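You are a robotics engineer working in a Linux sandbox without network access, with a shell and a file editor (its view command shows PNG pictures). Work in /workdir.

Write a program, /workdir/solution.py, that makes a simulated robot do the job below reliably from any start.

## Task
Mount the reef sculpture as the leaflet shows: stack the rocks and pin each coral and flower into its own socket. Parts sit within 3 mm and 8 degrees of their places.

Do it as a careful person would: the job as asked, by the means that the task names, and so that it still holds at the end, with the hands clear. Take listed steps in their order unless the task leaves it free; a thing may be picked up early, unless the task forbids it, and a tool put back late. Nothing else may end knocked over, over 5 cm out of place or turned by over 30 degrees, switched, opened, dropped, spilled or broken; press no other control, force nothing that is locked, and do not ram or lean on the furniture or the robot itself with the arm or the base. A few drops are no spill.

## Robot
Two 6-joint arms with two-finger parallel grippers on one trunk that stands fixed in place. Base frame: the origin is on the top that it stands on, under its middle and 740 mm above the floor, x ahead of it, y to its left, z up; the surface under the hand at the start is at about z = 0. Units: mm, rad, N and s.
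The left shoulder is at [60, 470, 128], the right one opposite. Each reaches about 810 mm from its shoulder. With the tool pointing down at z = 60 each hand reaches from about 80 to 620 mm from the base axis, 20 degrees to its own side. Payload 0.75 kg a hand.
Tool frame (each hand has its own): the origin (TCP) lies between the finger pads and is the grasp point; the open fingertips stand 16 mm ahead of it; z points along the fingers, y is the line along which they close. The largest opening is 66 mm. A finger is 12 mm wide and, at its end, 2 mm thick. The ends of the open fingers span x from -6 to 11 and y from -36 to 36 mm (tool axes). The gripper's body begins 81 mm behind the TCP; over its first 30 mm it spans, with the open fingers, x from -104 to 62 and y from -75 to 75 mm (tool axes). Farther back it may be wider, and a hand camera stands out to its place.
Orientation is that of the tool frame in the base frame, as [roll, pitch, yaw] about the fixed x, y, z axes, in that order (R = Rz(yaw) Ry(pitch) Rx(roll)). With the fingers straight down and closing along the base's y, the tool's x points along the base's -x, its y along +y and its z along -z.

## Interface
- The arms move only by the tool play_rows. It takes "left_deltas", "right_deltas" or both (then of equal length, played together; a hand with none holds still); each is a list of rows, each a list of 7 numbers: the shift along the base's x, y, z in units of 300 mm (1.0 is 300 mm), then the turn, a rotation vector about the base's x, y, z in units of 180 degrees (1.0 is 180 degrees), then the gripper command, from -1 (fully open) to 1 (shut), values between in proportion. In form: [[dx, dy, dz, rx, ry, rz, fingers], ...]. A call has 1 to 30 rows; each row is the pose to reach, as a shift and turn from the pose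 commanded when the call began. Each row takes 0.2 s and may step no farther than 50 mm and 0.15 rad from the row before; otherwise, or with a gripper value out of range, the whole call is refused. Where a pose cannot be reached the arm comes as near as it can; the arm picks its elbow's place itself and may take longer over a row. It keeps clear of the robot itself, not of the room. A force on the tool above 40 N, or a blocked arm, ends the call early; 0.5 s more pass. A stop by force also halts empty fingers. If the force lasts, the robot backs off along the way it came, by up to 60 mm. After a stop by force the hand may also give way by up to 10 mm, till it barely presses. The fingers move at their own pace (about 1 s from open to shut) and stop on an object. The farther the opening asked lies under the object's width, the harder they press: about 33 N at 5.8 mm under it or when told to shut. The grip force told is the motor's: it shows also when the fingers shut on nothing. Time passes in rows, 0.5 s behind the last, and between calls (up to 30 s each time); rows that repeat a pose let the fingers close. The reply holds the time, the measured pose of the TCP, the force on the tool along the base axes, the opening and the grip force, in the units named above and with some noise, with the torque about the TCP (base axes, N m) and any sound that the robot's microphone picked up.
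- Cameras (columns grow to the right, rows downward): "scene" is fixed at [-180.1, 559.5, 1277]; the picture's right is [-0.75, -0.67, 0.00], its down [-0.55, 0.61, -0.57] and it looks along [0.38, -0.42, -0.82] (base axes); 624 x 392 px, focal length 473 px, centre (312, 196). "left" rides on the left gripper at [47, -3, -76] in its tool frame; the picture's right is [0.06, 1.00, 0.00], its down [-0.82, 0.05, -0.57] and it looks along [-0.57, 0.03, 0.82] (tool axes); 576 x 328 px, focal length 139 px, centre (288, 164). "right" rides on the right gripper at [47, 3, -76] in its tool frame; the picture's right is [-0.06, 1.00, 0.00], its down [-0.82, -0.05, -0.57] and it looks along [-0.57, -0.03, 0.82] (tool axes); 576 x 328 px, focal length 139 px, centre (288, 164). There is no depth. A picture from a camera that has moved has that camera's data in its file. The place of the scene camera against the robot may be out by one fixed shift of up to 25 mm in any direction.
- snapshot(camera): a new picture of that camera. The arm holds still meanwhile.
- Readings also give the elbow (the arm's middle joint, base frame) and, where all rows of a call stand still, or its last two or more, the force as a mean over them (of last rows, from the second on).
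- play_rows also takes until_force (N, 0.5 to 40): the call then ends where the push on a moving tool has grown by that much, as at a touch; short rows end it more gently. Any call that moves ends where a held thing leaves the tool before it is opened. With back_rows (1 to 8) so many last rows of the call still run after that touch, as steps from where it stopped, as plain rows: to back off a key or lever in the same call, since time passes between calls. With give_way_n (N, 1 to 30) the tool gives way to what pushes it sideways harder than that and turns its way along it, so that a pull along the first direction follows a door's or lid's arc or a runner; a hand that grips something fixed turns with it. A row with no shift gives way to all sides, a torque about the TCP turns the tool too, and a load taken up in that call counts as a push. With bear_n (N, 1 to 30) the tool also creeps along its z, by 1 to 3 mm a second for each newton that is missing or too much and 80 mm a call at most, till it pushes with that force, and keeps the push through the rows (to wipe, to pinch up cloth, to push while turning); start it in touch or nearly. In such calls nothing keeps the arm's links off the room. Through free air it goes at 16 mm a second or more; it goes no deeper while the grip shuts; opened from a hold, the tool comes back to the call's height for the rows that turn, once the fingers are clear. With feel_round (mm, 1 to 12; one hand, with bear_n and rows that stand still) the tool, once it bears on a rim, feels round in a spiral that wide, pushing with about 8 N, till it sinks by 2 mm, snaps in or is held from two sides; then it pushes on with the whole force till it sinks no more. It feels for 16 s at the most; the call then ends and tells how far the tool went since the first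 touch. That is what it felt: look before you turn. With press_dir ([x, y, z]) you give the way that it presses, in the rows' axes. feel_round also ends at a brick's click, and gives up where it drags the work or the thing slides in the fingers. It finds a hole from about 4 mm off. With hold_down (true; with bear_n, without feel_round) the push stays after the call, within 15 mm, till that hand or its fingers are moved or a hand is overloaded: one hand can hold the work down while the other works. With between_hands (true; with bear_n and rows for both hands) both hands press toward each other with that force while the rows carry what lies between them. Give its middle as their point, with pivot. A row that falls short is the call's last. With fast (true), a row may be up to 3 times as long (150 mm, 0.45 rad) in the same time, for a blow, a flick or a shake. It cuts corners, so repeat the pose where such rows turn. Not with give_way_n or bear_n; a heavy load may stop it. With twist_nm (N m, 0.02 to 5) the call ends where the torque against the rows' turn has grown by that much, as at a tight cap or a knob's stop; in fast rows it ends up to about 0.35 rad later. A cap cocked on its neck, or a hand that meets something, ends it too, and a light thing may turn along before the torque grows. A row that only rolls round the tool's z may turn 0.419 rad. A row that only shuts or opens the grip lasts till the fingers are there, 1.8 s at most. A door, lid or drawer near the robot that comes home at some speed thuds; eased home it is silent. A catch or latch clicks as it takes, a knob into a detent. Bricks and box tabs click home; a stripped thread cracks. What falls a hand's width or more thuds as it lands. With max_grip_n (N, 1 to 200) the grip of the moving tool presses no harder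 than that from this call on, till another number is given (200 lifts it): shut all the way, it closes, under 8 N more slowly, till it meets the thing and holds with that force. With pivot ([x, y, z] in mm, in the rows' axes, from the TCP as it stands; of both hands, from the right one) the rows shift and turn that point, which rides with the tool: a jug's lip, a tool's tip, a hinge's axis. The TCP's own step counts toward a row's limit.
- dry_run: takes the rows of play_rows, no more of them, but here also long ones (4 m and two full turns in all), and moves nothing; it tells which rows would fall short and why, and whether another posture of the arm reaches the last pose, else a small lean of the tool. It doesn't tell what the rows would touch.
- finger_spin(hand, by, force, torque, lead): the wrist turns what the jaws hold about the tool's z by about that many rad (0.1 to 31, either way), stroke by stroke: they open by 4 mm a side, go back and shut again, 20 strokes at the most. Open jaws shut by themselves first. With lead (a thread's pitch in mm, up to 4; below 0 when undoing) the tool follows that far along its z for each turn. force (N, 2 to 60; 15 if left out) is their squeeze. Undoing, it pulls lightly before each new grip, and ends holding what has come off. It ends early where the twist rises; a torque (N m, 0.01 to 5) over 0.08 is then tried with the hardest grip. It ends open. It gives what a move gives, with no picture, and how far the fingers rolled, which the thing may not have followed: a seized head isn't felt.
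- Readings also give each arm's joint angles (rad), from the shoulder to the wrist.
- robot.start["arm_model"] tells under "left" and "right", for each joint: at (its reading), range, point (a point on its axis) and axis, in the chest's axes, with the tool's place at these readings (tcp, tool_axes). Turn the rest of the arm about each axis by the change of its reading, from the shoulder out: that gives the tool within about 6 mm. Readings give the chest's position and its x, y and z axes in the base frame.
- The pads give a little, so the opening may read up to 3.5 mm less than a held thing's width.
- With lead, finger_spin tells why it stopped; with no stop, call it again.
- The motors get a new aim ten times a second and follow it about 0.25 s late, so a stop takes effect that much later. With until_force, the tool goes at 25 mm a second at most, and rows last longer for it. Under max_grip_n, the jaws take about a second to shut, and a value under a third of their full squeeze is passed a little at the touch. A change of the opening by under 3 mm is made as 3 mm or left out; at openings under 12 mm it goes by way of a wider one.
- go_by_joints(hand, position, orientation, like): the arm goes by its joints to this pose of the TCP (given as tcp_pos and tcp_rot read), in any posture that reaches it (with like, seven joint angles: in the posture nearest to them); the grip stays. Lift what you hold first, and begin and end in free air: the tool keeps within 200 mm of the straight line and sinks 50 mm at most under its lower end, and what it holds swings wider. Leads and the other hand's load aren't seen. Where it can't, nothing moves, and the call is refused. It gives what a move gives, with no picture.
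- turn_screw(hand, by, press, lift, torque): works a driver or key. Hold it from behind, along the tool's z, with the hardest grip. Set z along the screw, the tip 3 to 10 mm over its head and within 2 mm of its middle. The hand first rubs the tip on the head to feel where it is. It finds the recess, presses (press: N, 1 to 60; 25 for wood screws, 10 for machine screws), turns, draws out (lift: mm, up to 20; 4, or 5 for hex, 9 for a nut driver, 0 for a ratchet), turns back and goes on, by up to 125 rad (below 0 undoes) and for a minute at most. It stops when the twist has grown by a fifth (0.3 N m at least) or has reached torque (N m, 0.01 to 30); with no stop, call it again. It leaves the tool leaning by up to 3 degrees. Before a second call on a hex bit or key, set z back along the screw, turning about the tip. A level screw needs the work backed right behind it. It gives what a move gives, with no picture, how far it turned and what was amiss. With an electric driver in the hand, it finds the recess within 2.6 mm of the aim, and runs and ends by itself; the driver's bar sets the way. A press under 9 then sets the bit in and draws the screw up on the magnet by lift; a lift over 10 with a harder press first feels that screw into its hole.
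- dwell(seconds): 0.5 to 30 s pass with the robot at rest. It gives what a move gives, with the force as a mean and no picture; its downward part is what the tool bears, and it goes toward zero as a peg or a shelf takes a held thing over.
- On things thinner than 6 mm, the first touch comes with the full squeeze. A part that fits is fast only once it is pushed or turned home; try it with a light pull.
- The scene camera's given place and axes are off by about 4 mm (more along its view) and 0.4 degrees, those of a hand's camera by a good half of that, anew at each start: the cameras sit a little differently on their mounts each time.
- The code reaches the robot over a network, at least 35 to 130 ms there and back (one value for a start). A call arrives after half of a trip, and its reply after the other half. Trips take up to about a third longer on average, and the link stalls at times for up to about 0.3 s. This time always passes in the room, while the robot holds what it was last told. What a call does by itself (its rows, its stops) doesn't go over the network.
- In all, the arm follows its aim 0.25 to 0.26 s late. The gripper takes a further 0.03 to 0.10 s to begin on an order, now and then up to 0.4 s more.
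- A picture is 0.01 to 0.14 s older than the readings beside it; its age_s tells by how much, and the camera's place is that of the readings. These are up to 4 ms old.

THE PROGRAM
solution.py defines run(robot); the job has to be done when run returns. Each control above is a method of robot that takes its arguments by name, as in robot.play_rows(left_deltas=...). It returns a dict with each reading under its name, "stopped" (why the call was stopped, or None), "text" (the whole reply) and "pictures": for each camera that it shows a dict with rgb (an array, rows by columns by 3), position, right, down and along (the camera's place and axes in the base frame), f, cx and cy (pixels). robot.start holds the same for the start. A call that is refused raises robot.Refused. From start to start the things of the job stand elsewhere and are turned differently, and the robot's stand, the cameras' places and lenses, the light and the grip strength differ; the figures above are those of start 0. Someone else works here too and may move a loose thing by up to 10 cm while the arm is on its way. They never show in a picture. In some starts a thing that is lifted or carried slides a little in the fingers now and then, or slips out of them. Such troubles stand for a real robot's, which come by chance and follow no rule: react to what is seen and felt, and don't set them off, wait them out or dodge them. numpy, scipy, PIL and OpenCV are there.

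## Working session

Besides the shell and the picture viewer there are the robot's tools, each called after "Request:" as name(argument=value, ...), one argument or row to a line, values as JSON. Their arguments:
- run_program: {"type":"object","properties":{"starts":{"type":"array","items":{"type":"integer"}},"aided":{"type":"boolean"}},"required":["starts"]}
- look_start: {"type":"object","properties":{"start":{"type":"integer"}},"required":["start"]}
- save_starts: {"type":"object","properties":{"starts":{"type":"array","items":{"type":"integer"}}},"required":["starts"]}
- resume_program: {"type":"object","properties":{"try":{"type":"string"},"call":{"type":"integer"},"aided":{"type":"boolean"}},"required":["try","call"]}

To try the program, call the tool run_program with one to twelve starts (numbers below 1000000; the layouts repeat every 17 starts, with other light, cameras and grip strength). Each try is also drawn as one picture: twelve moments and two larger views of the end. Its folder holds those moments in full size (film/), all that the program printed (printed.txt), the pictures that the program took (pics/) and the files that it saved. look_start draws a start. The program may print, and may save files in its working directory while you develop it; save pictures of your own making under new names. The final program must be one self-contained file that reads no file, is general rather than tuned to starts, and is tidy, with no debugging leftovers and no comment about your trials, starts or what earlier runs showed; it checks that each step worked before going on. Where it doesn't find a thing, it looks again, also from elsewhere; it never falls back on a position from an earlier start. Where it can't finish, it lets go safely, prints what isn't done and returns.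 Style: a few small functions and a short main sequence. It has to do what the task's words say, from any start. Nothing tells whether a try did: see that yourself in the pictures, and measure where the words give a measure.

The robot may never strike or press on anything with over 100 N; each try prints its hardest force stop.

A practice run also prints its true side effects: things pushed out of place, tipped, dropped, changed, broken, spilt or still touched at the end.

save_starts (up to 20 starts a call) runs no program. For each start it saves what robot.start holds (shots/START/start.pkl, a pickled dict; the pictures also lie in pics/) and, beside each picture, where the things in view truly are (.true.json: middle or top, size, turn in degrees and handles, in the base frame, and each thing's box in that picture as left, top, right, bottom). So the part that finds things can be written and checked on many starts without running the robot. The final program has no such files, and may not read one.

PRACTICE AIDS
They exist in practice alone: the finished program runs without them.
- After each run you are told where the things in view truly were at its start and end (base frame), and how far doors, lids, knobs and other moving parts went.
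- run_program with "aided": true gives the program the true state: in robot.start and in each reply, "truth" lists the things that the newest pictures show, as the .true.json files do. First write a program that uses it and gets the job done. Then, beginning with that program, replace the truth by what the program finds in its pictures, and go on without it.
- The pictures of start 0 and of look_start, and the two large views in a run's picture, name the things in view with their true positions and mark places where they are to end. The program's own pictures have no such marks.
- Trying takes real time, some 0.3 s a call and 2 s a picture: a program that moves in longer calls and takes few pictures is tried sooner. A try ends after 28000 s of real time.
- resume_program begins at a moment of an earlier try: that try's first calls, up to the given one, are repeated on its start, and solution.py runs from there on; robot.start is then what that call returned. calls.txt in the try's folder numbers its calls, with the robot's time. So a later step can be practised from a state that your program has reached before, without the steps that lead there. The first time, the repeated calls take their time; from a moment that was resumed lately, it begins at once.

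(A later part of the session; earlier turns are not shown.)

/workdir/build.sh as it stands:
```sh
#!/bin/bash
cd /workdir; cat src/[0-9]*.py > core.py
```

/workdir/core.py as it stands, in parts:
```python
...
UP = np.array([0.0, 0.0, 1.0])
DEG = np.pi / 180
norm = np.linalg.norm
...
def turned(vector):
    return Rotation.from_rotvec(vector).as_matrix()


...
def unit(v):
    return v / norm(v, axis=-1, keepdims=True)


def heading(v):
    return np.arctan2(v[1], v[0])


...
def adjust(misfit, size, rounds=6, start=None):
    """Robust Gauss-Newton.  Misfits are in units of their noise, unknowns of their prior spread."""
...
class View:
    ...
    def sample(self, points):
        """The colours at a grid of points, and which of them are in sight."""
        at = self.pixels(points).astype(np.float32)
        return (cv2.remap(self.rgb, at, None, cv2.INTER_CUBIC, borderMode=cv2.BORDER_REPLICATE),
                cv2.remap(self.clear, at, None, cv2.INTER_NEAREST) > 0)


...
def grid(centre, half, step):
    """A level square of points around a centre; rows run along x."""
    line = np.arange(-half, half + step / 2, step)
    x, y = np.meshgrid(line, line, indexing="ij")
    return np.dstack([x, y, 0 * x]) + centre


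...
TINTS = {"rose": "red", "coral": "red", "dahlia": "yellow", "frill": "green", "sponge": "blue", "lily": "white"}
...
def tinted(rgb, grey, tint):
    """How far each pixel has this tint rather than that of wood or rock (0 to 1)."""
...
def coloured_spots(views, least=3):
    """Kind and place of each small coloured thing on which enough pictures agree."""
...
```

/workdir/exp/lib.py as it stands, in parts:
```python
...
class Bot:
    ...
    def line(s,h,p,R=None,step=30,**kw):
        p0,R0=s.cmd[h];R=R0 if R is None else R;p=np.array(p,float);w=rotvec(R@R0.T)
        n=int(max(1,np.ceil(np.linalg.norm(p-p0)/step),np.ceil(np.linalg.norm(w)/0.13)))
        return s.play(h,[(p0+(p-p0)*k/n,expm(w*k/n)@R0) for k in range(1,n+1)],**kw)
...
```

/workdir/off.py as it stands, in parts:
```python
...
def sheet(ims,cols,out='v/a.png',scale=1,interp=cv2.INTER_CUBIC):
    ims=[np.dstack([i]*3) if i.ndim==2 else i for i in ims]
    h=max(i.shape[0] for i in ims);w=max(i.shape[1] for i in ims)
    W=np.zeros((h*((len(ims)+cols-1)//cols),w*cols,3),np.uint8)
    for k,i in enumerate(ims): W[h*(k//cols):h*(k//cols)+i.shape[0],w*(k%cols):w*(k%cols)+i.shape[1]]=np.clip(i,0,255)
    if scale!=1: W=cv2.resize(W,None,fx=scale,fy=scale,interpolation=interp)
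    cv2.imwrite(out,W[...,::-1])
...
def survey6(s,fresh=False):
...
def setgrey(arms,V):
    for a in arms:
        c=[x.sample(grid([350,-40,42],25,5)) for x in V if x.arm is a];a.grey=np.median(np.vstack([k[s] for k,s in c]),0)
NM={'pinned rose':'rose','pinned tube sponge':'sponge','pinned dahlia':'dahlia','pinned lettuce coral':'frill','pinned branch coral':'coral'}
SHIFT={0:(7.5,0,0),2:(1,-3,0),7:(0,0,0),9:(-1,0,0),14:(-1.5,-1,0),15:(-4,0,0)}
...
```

View /workdir/v/a.png

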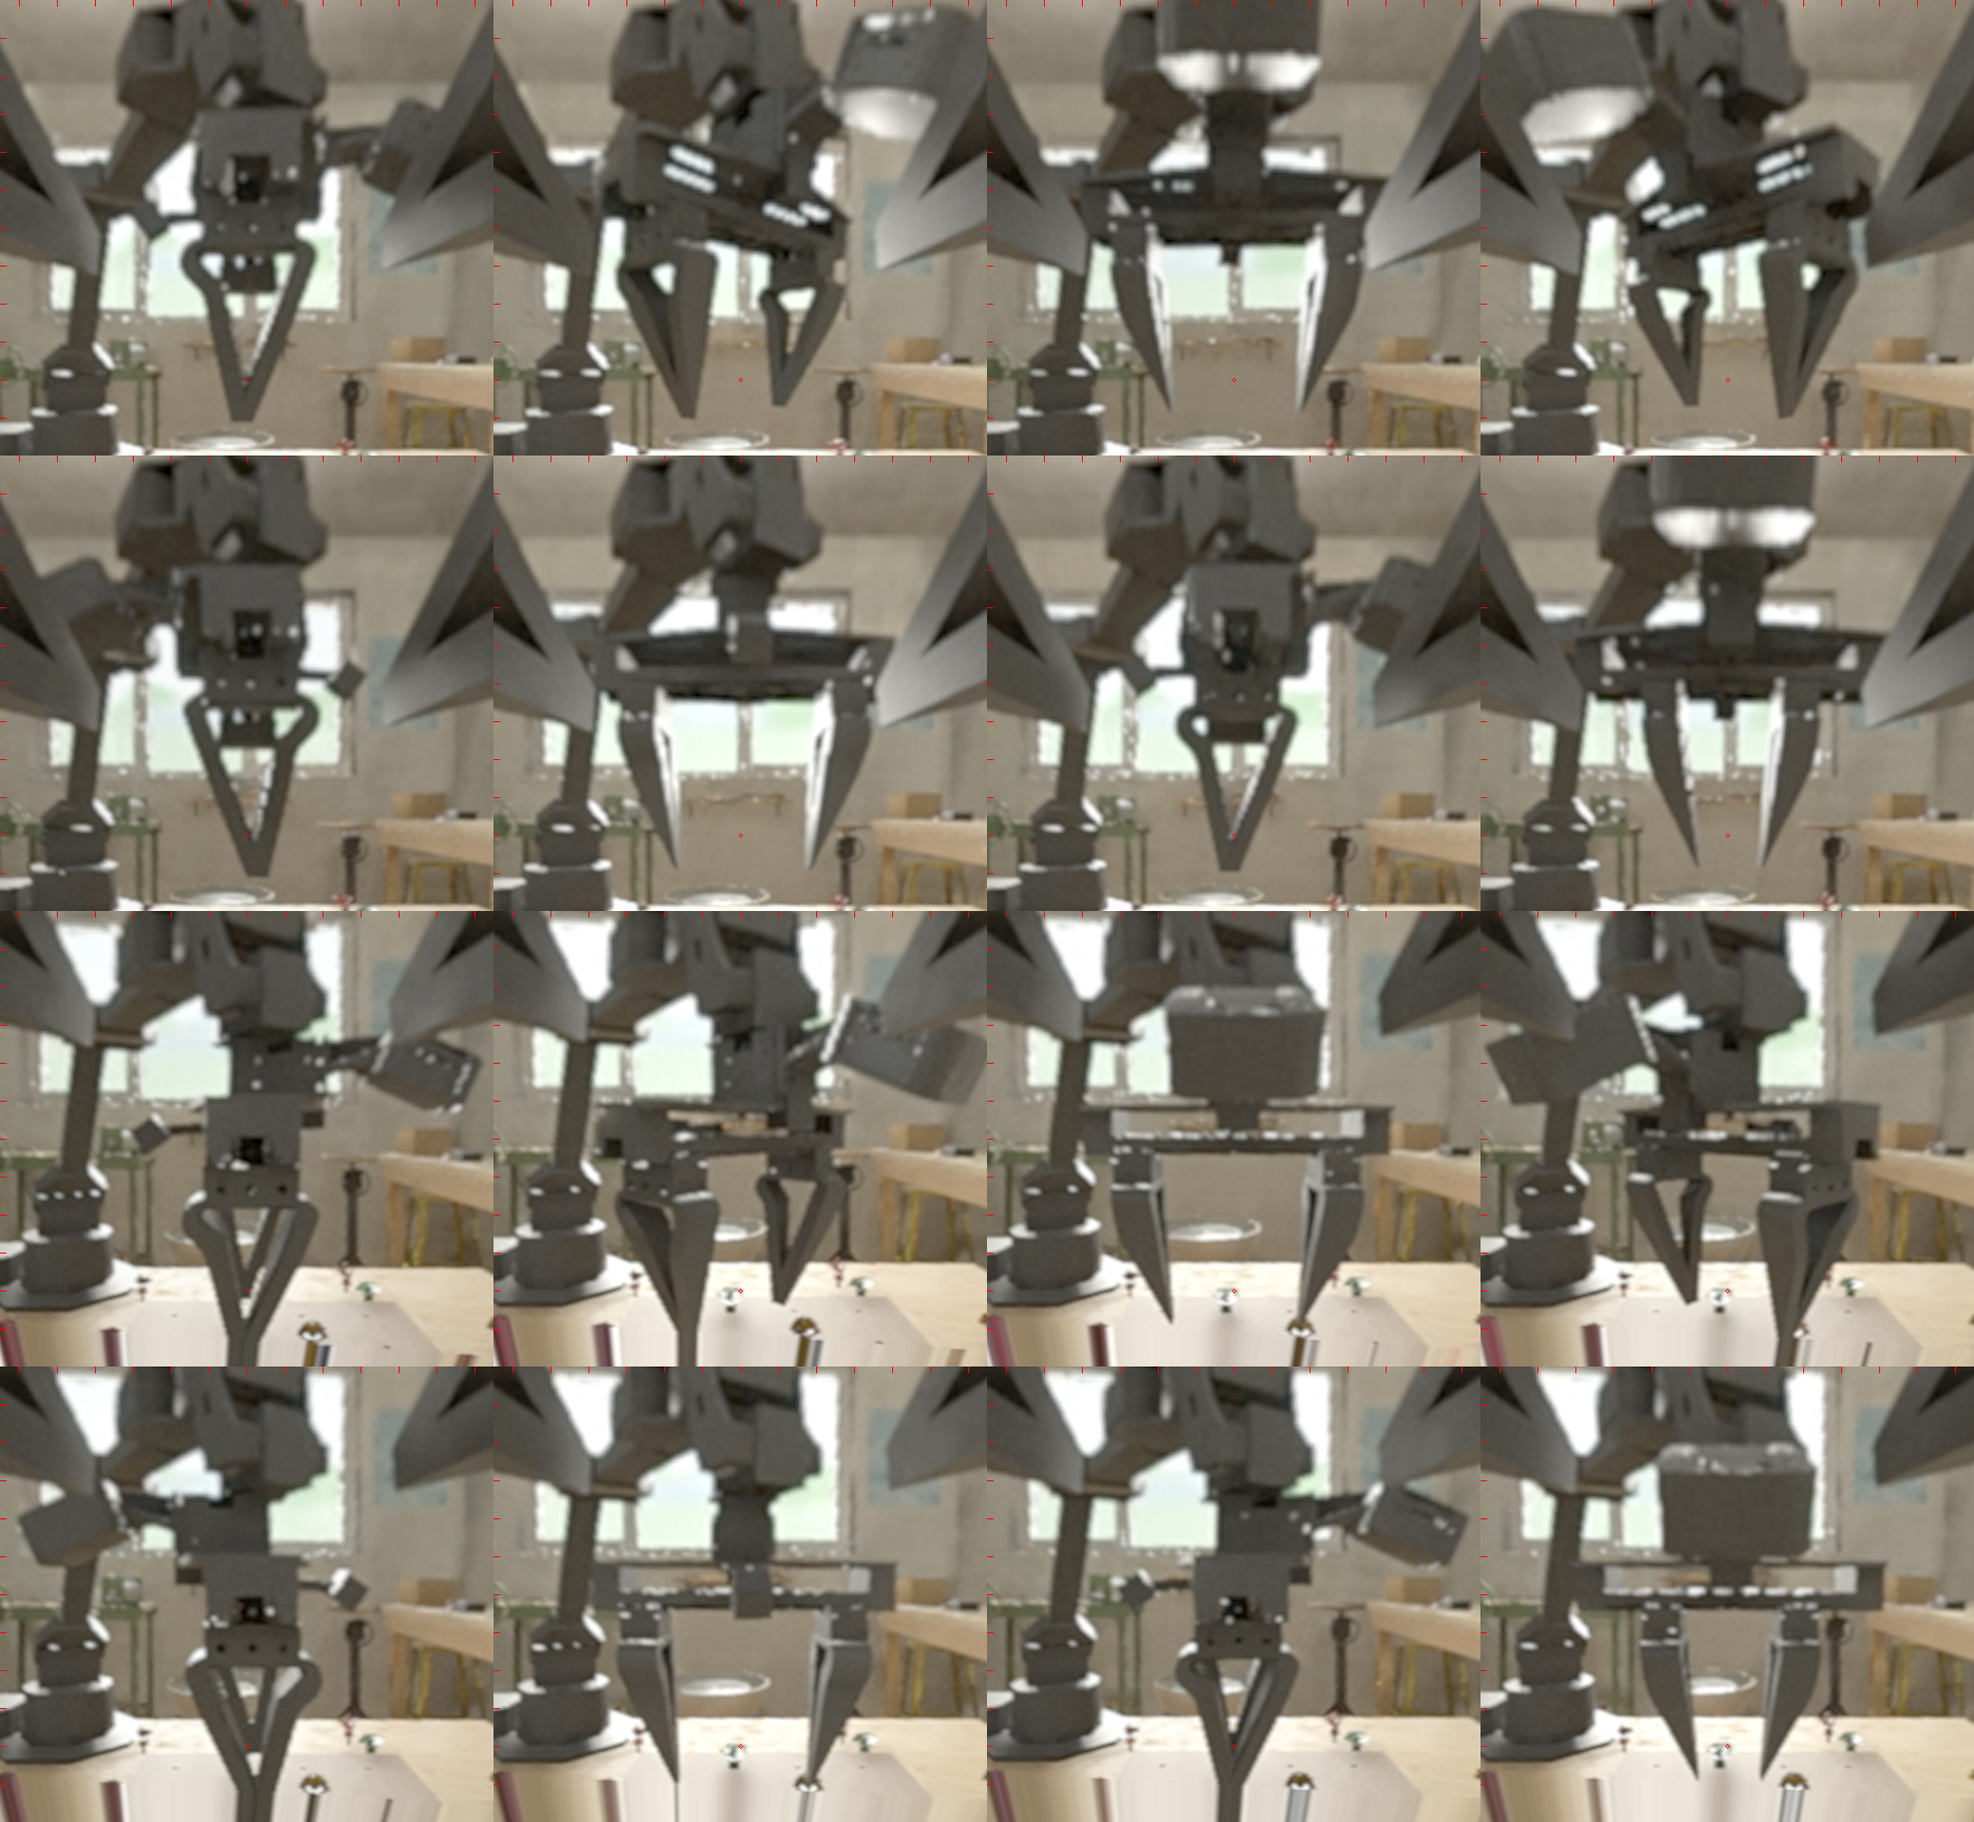

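```bash
cd /workdir; export OMP_NUM_THREADS=1 OPENBLAS_NUM_THREADS=1; cat > t1.py <<'E'
from off import *
ims=[]
def patch(v,c,half=36,step=.6):
    d=unit(c-v.eye);r=unit(np.cross(d,UP));u=np.cross(d,r);l=np.arange(-half,half,step)
    return c+l[:,None,None]*u+l[None,:,None]*r
for s in (0,2,7,9,14,15):
    arms,V,T=survey6(s);setgrey(arms,V)
    for t in T:
        if t['name'] in NM and t['tilt']>10 and len(ims)<15*14:
            c=np.array(t['centre'])+SHIFT[s];k=NM[t['name']];print(s,k,t['centre'],t['tilt'],t['yaw'])
            W=sorted([v for v in V if v.sample(patch(v,c,20,4))[1].all()],key=lambda v:norm(v.eye-c))[:7]
            row=[]
            for v in W:
                col,seen=v.sample(patch(v,c));row+=[col,np.dstack([tinted(col,v.arm.grey,TINTS[k]),tinted(col,v.arm.grey,'yellow'),~seen])*255]
            ims+=row+[np.zeros((120,120,3))]*(14-len(row))
sheet(ims,14)
E
python3 t1.py
```

```text
0 dahlia [316.0, 485.0, 16.0] 90 0.0
0 coral [427.0, 451.0, 20.0] 180 -103.0
2 coral [398.0, 400.0, 10.0] 66 171.0
7 dahlia [309.0, 444.0, 19.0] 180 9.0
7 coral [280.0, 460.0, 10.0] 66 39.0
9 dahlia [252.0, 493.0, 12.0] 58 84.0
14 rose [170.0, -392.0, 17.0] 180 -25.0
14 coral [219.0, 400.0, 10.0] 66 56.0
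14 sponge [540.0, -408.0, 11.0] 68 75.0
15 rose [331.0, -522.0, 17.0] 180 67.0
15 coral [292.0, -534.0, 10.0] 66 -104.0
```

View /workdir/v/a.png

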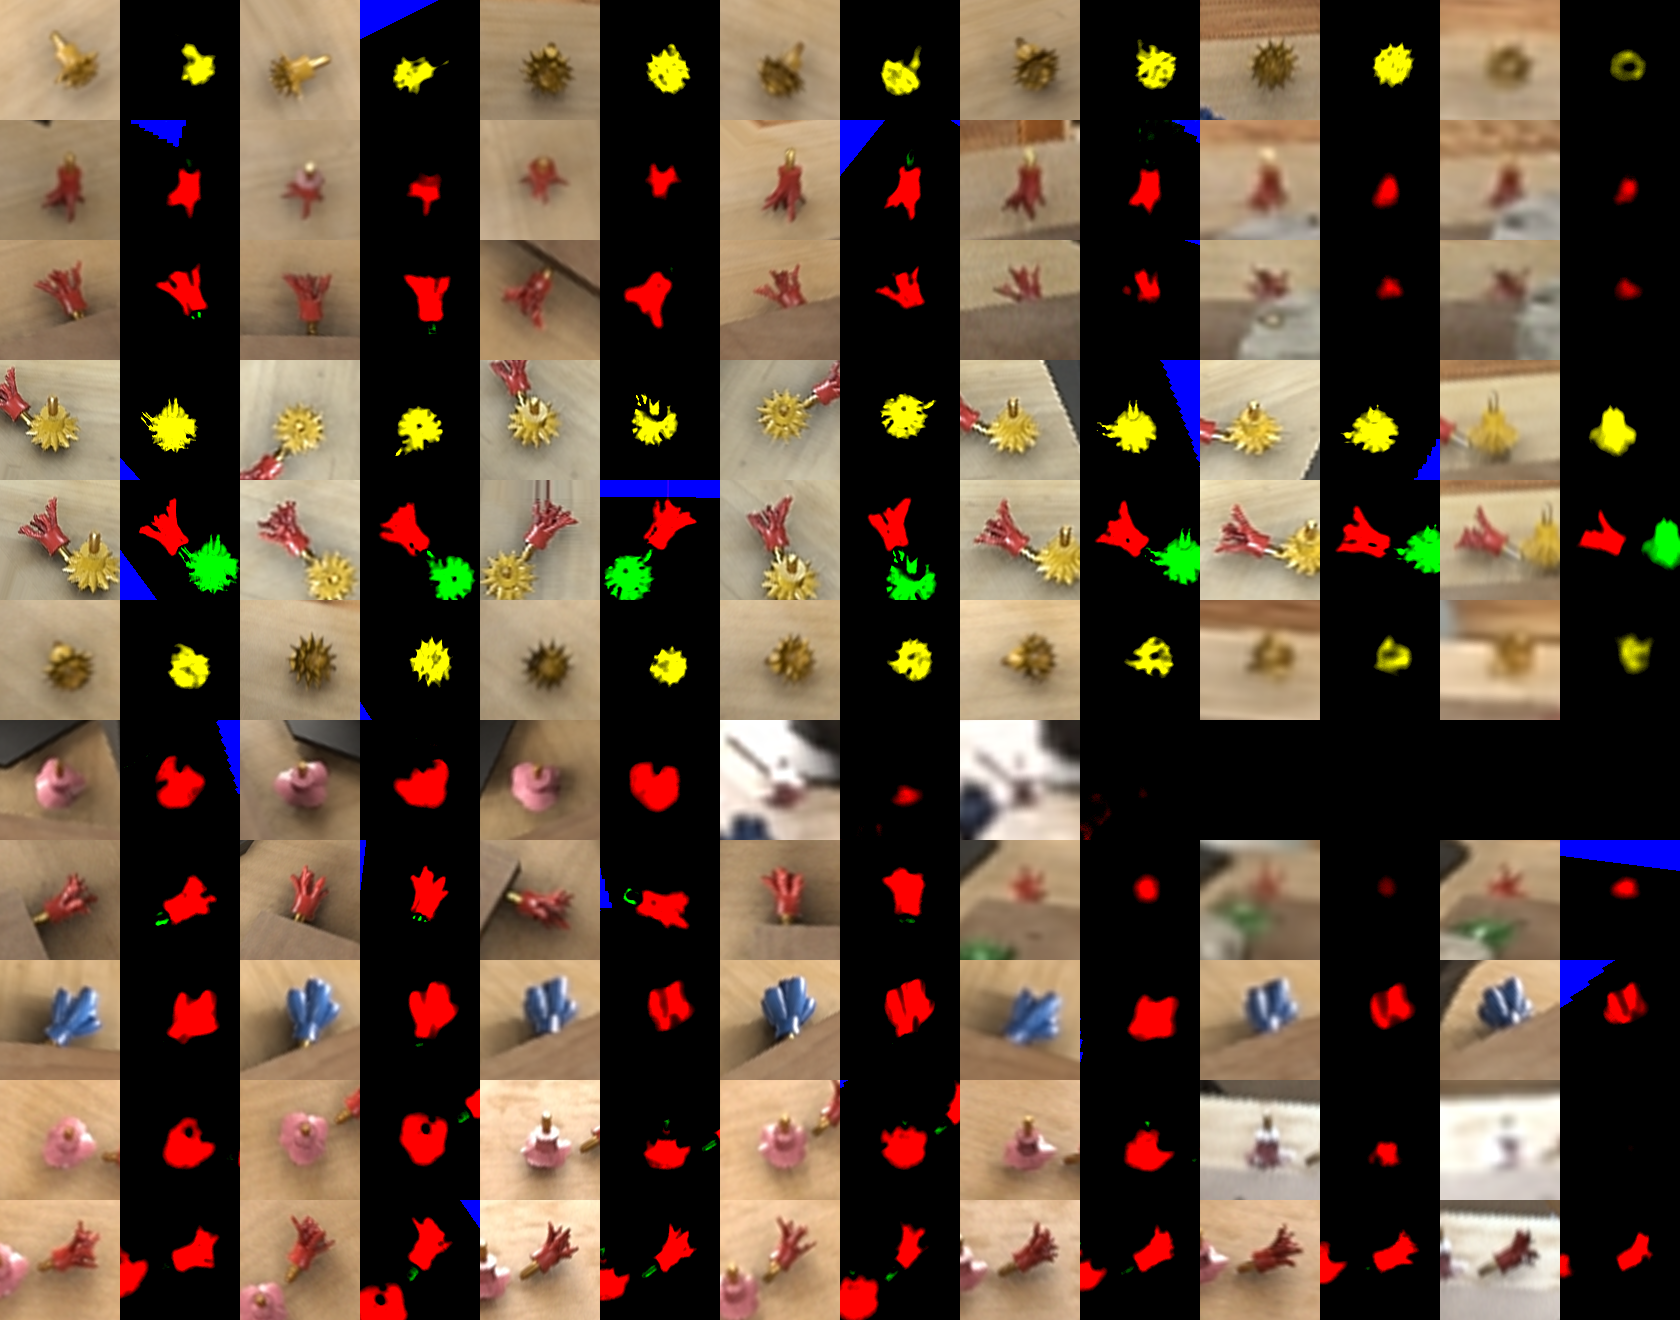

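```bash
cd /workdir; export OMP_NUM_THREADS=1 OPENBLAS_NUM_THREADS=1; cat > t2.py <<'E'
# average silhouettes in part coordinates, seen from the side, by kind
from off import *
import warnings;warnings.simplefilter('ignore')
D=[]
def axis_of(t):
    return None
for s in (0,2,7,9,14,15):
    arms,V,T=survey6(s);setgrey(arms,V)
    for t in T:
        if t['name'] in NM and t['tilt']==0:
            D.append((NM[t['name']],np.array(t['centre'][:2]+[t['foot_top_z'][0]],float)+SHIFT[s],V))
    for k,p,n in coloured_spots(V):
        if k=='lily' and p[2]<50 and n>4: print(s,p,n);D.append((k,np.r_[p[:2],7. if p[2]>31 else 0],V))
ims=[]
for kind in TINTS:
    row=[]
    for k,tip,V in D:
        if k!=kind: continue
        for v in V:
            d=tip+25*UP-v.eye
            if norm(d)<215 and -d[2]/norm(d)<.72:
                r=unit(np.cross(d,UP));u=unit(np.cross(d,r));l=np.arange(-30,30,.4)
                P=tip+25*UP+l[:,None,None]*u+l[None,:,None]*r
                c,seen=v.sample(P)
                if seen[20:-20,20:-20].all():
                    c=c.copy();cs=norm(d[:2])/norm(d)
                    for h in (0,13,22,34,41): cv2.line(c,(0,int(75-(h-25)*cs/.4)),(12,int(75-(h-25)*cs/.4)),(255,255,255))
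                    row.append((norm(d)*(-d[2]/norm(d))**.5,c))
    row=[c for _,c in sorted(row,key=lambda x:x[0])][:12];ims+=row+[np.zeros((150,150,3))]*(12-len(row))
sheet(ims,12)
E
python3 t2.py
```

```text
2 [ 314.73 -270.08   39.45] 7
9 [ 523.95 -468.3    19.04] 5
14 [ 317.15 -267.63   40.7 ] 6
15 [ 314.   -267.58   40.44] 5
```

View /workdir/v/a.png

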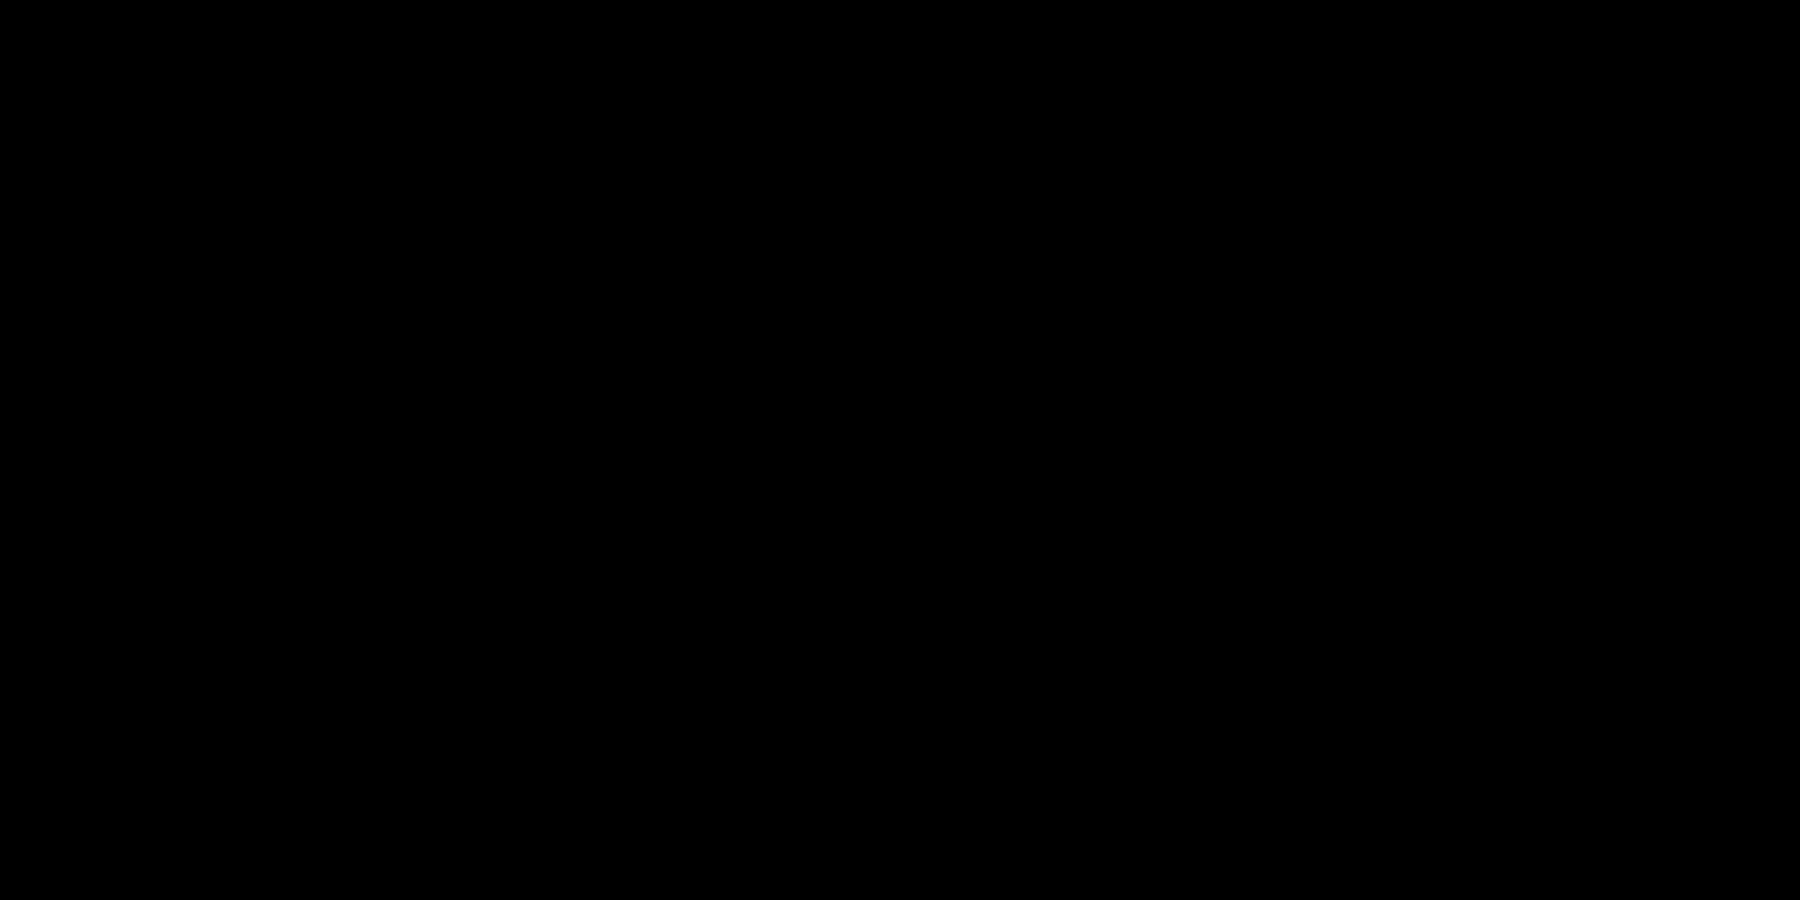

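```bash
cd /workdir; export OMP_NUM_THREADS=1 OPENBLAS_NUM_THREADS=1; cat > src/32_solid.py <<'E'
# ---------------------------------------------------------------- room that things take up

class Solid:
    """A box under a point, its upright edges rounded."""

    def __init__(self, top, axes, half, height, rounding=0.0):
        self.centre, self.axes = np.asarray(top) - axes[:, 2] * height / 2, axes
        self.half, self.rounding = np.r_[half, height / 2], rounding

    def gap(self, points):
        out = abs((points - self.centre) @ self.axes) - self.half
        x, y = out[..., 0] + self.rounding, out[..., 1] + self.rounding
        side = np.hypot(np.maximum(x, 0), np.maximum(y, 0)) + np.minimum(np.maximum(x, y), 0) - self.rounding
        return np.where((side > 0) & (out[..., 2] > 0), np.hypot(side, out[..., 2]), np.maximum(side, out[..., 2]))

    def rim(self):
        """Points along its upper and lower edge."""
        way = np.c_[AROUND[::2], 0 * AROUND[::2, 0]]
        points = np.sign(way) * (self.half - self.rounding) + way * self.rounding
        return self.centre + np.vstack([points + self.half * UP, points - self.half * UP]) @ self.axes.T


def column(top, axes, radius, height):
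    return Solid(top, axes, (radius, radius), height, radius)


def ground_under(solids, point):
    """The height of the highest top below a point."""
    drop = point - np.arange(0, point[2] + 30, 0.25)[:, None] * UP
    return drop[(np.min([s.gap(drop) for s in solids], 0) <= 0).argmax(), 2]


AROUND = np.array([[np.cos(a), np.sin(a)] for a in np.arange(32) * np.pi / 16])


class Thing:
    """A rock or a part, with its pose."""
    place, axes = None, np.eye(3)

    def at(self, point):
        return self.place + point @ self.axes.T

    def yaw(self):
        return heading(self.axes[:, 0])


E
cat > src/40_part.py <<'E'
# ---------------------------------------------------------------- finding the pose of a part by its outline

PIN = 13.0
COLLAR = np.array([[PIN, 7.5], [21.0, 7.5]])
# Height, width of the head, where it is gripped and its tilt when lying.
SIZES = {"rose": (34, 32, 28, 58), "dahlia": (38, 32, 30, 58), "coral": (41, 32, 36, 66),
         "frill": (39, 32, 34.5, 64), "sponge": (50, 32, 43, 68), "lily": (38, 36, 29, 54)}
# The look of a head: how ragged its edge is, then height and radius of three circles around it.
HEADS = {"rose": (2, 22, 8, 28, 15, 33, 13), "dahlia": (2, 22, 8, 28, 14, 35, 8), "coral": (3, 22, 7, 33, 11, 38, 9),
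         "frill": (2, 22, 8, 32, 14, 37, 12), "sponge": (2, 22, 8, 36, 14, 47, 12), "lily": (3, 22, 8, 28, 15, 35, 12)}
PATCH = grid(0, 30, 1.2)[..., :2]


class Part(Thing):
    """A coral or flower; its pose is that of the tip of its pin, with z towards its head."""
    turns = np.arange(0, 360, 10) * DEG
    entry = PIN

    def __init__(self, kind, place, axes):
        self.name, self.place, self.axes = kind, place, axes
        self.height, self.width, self.grip, self.rest_tilt = SIZES[kind]

    def solids(self):
        return [column(self.at(self.height * UP), self.axes, self.width / 2, 2 * (self.height - self.grip)),
                column(self.at(self.grip * UP), self.axes, 8.5, self.grip - PIN),
                column(self.at(PIN * UP), self.axes, 3, PIN)]

    def middle(self):
        return self.at((self.height + 17) / 2 * UP)


class Outline:
    """The tint around a part in one picture, and what the part should look like there."""

    def __init__(self, view, part, others=()):
        self.eye, self.range, self.head = view.eye, norm(part.middle() - view.eye), np.array(HEADS[part.name])
        along = unit(part.middle() - view.eye)
        across = unit(np.cross(along, part.axes[:, 2] + [1e-3, 0, 0]))
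        self.frame = np.column_stack([across, np.cross(along, across), along])
        self.blur = 0.6 + self.range / 140
        points = part.middle() + PATCH @ self.frame[:, :2].T
        colours, seen = view.sample(points)
        for solid in others:
            local = (solid.rim() - self.eye) @ self.frame
            at = (local[:, :2] / np.maximum(local[:, 2:], 10) * self.range - PATCH[0, 0]) / 1.2
            seen &= cv2.fillConvexPoly(np.ones(seen.shape, np.uint8), cv2.convexHull(at[:, ::-1].astype(np.int32)), 0) > 0
        self.tint = tinted(colours, view.arm.grey, TINTS[part.name])[seen]
        self.reach = np.float32(AROUND @ PATCH[seen].T)

    def cover(self, tip, axis, circles, blur):
        local = (tip + circles[:, :1] * axis - self.eye) @ self.frame
        spans = circles[:, 1:] * np.sqrt(np.maximum(1 - (AROUND @ (axis @ self.frame[:, :2])) ** 2, 1e-4))
        bounds = ((local[:, :2] @ AROUND.T + spans) * self.range / local[:, 2:]).max(0)
        return 0.5 - 0.5 * np.tanh((self.reach - np.float32(bounds)[:, None]).max(0) * (1.5 / blur))

    def drawn(self, tip, axis):
        return np.maximum(self.cover(tip, axis, COLLAR, self.blur),
                          self.cover(tip, axis, self.head[1:].reshape(3, 2), np.hypot(self.blur, self.head[0])))


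def fit_outlines(outlines, part, spread, rounds=5):
    """Refines a part's pose, given the spread of its shift and turn.  Returns the share of tint that agrees."""
    pivot, axes = part.at(part.grip * UP), part.axes

    def pose(x):
        now = turned(spread[3:, 3:] @ x[3:]) @ axes
        return pivot + spread[:3, :3] @ x[:3] - now[:, 2] * part.grip, now

    def misfit(x):
        tip, now = pose(x)
        return np.concatenate([(o.drawn(tip, now[:, 2]) - o.tint) * (2.0 / o.blur) for o in outlines])

    part.place, part.axes = pose(adjust(misfit, 6, rounds))
    drawn = np.concatenate([o.drawn(part.place, part.axes[:, 2]) / o.blur ** 2 for o in outlines])
    tint = np.concatenate([o.tint / o.blur ** 2 for o in outlines])
    return np.minimum(drawn, tint).sum() / (np.maximum(drawn, tint).sum() + 1e-6)


E
./build.sh; cat > t2.py <<'E'
from off import *
import core
from scipy.optimize import least_squares
D=[]
for s in (0,2,7,9,14,15):
    arms,V,T=survey6(s);setgrey(arms,V)
    P=[Part(NM[t['name']],np.array(t['centre'][:2]+[t['foot_top_z'][0]],float)+SHIFT[s],np.eye(3)) for t in T if t['name'] in NM and t['tilt']==0]
    P+=[Part(k,np.r_[p[:2],7. if p[2]>31 else 0],np.eye(3)) for k,p,n in coloured_spots(V) if k=='lily' and 31<p[2]<50 and n>4]
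    for p in P:
        W=[v for v in V if norm(v.eye-p.place)<280 and v.sample(grid(p.middle(),16,4))[1].all()]
        if len(W)>=2: D.append((p,W[:6]))
for kind in TINTS:
    E=[(p,W) for p,W in D if p.name==kind]
    for it in range(2):
        O=[]
        for p,W in E:
            fit_outlines([Outline(v,p) for v in W],p,np.diag([4,4,.01,0,0,0]));O+=[(p,Outline(v,p)) for v in W]
        def f(h):
            for p,o in O: o.head=h
            return np.concatenate([(o.drawn(p.place,UP)-o.tint)/o.blur for p,o in O]+[(h-HEADS[kind])*.3])
        core.HEADS[kind]=tuple(least_squares(f,np.array(HEADS[kind],float),diff_step=1e-3,max_nfev=12).x.round(1))
    print(kind,len(E),len(O),[float(x) for x in HEADS[kind]],np.array([fit_outlines([Outline(v,p) for v in W],p,np.diag([4,4,.01,0,0,0])) for p,W in E]))
E
time python3 t2.py
```

```text
rose 3 7 [2.0, 22.0, 8.0, 27.1, 15.3, 32.6, 12.2] [0.83 0.81 0.82]
coral 6 17 [5.8, 22.5, 6.1, 31.3, 11.1, 39.4, 6.8] [0.62 0.6  0.64 0.62 0.62 0.62]
dahlia 6 18 [2.2, 22.0, 8.0, 25.9, 11.8, 33.6, 8.5] [0.76 0.76 0.69 0.73 0.74 0.79]
frill 4 11 [1.6, 21.9, 8.1, 32.4, 15.0, 35.8, 11.0] [0.81 0.82 0.78 0.8 ]
sponge 4 9 [4.0, 22.0, 8.1, 34.3, 14.3, 46.8, 9.0] [0.71 0.71 0.72 0.71]
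lily 3 9 [6.2, 22.2, 7.6, 29.5, 10.6, 36.4, 13.3] [0.61 0.47 0.59]
real	0m13.943s
user	0m13.210s
sys	0m1.052s
```

```bash
cd /workdir; export OMP_NUM_THREADS=1 OPENBLAS_NUM_THREADS=1; cat > t2.py <<'E'
from off import *
import warnings;warnings.simplefilter('ignore')
ims=[]
for s,by in ((0,-40),(7,None),(9,None)):
    arms,V,T=survey6(s);setgrey(arms,V)
    b=[t for t in T if t['name']=='reef base'][0]['centre'];print(s,b)
    for z,sl in ((20,None),):
        G=grid([350+SHIFT[s][0],b[1]+SHIFT[s][1],z],500,1.)[300:720];A=[]
        for v in V:
            c,seen=v.sample(G);seen&=norm(G-v.eye,axis=2)<1.8*(v.eye[2]-z)
            if seen.any(): A.append(np.where(seen[...,None],c*(150/v.arm.grey),np.nan).astype(np.float32))
        M=np.nan_to_num(np.nanmedian(A,0)).clip(0,255).astype(np.uint8).copy()
        for t in range(0,1001,20): cv2.line(M,(t,0),(t,12 if t%100==0 else 5),(255,0,0))
        for t in range(0,420,20): cv2.line(M,(0,t),(12 if t%100==0 else 5,t),(255,0,0))
        for y0,y1 in ((-420,-180),(180,420)): cv2.rectangle(M,(500+y0,205-150),(500+y1,515-150),(0,255,0))
        cv2.rectangle(M,(500-136,200-113),(500+136,200+113),(0,255,255))
        ims.append(M[::-1,::-1])
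sheet(ims,1,scale=1.4)
E
time python3 t2.py
```

```text
0 [350.0, -40.0, 27.0]
7 [350.0, -40.0, 27.0]
9 [350.0, -40.0, 27.0]
real	0m10.307s
user	0m8.713s
sys	0m2.242s
```

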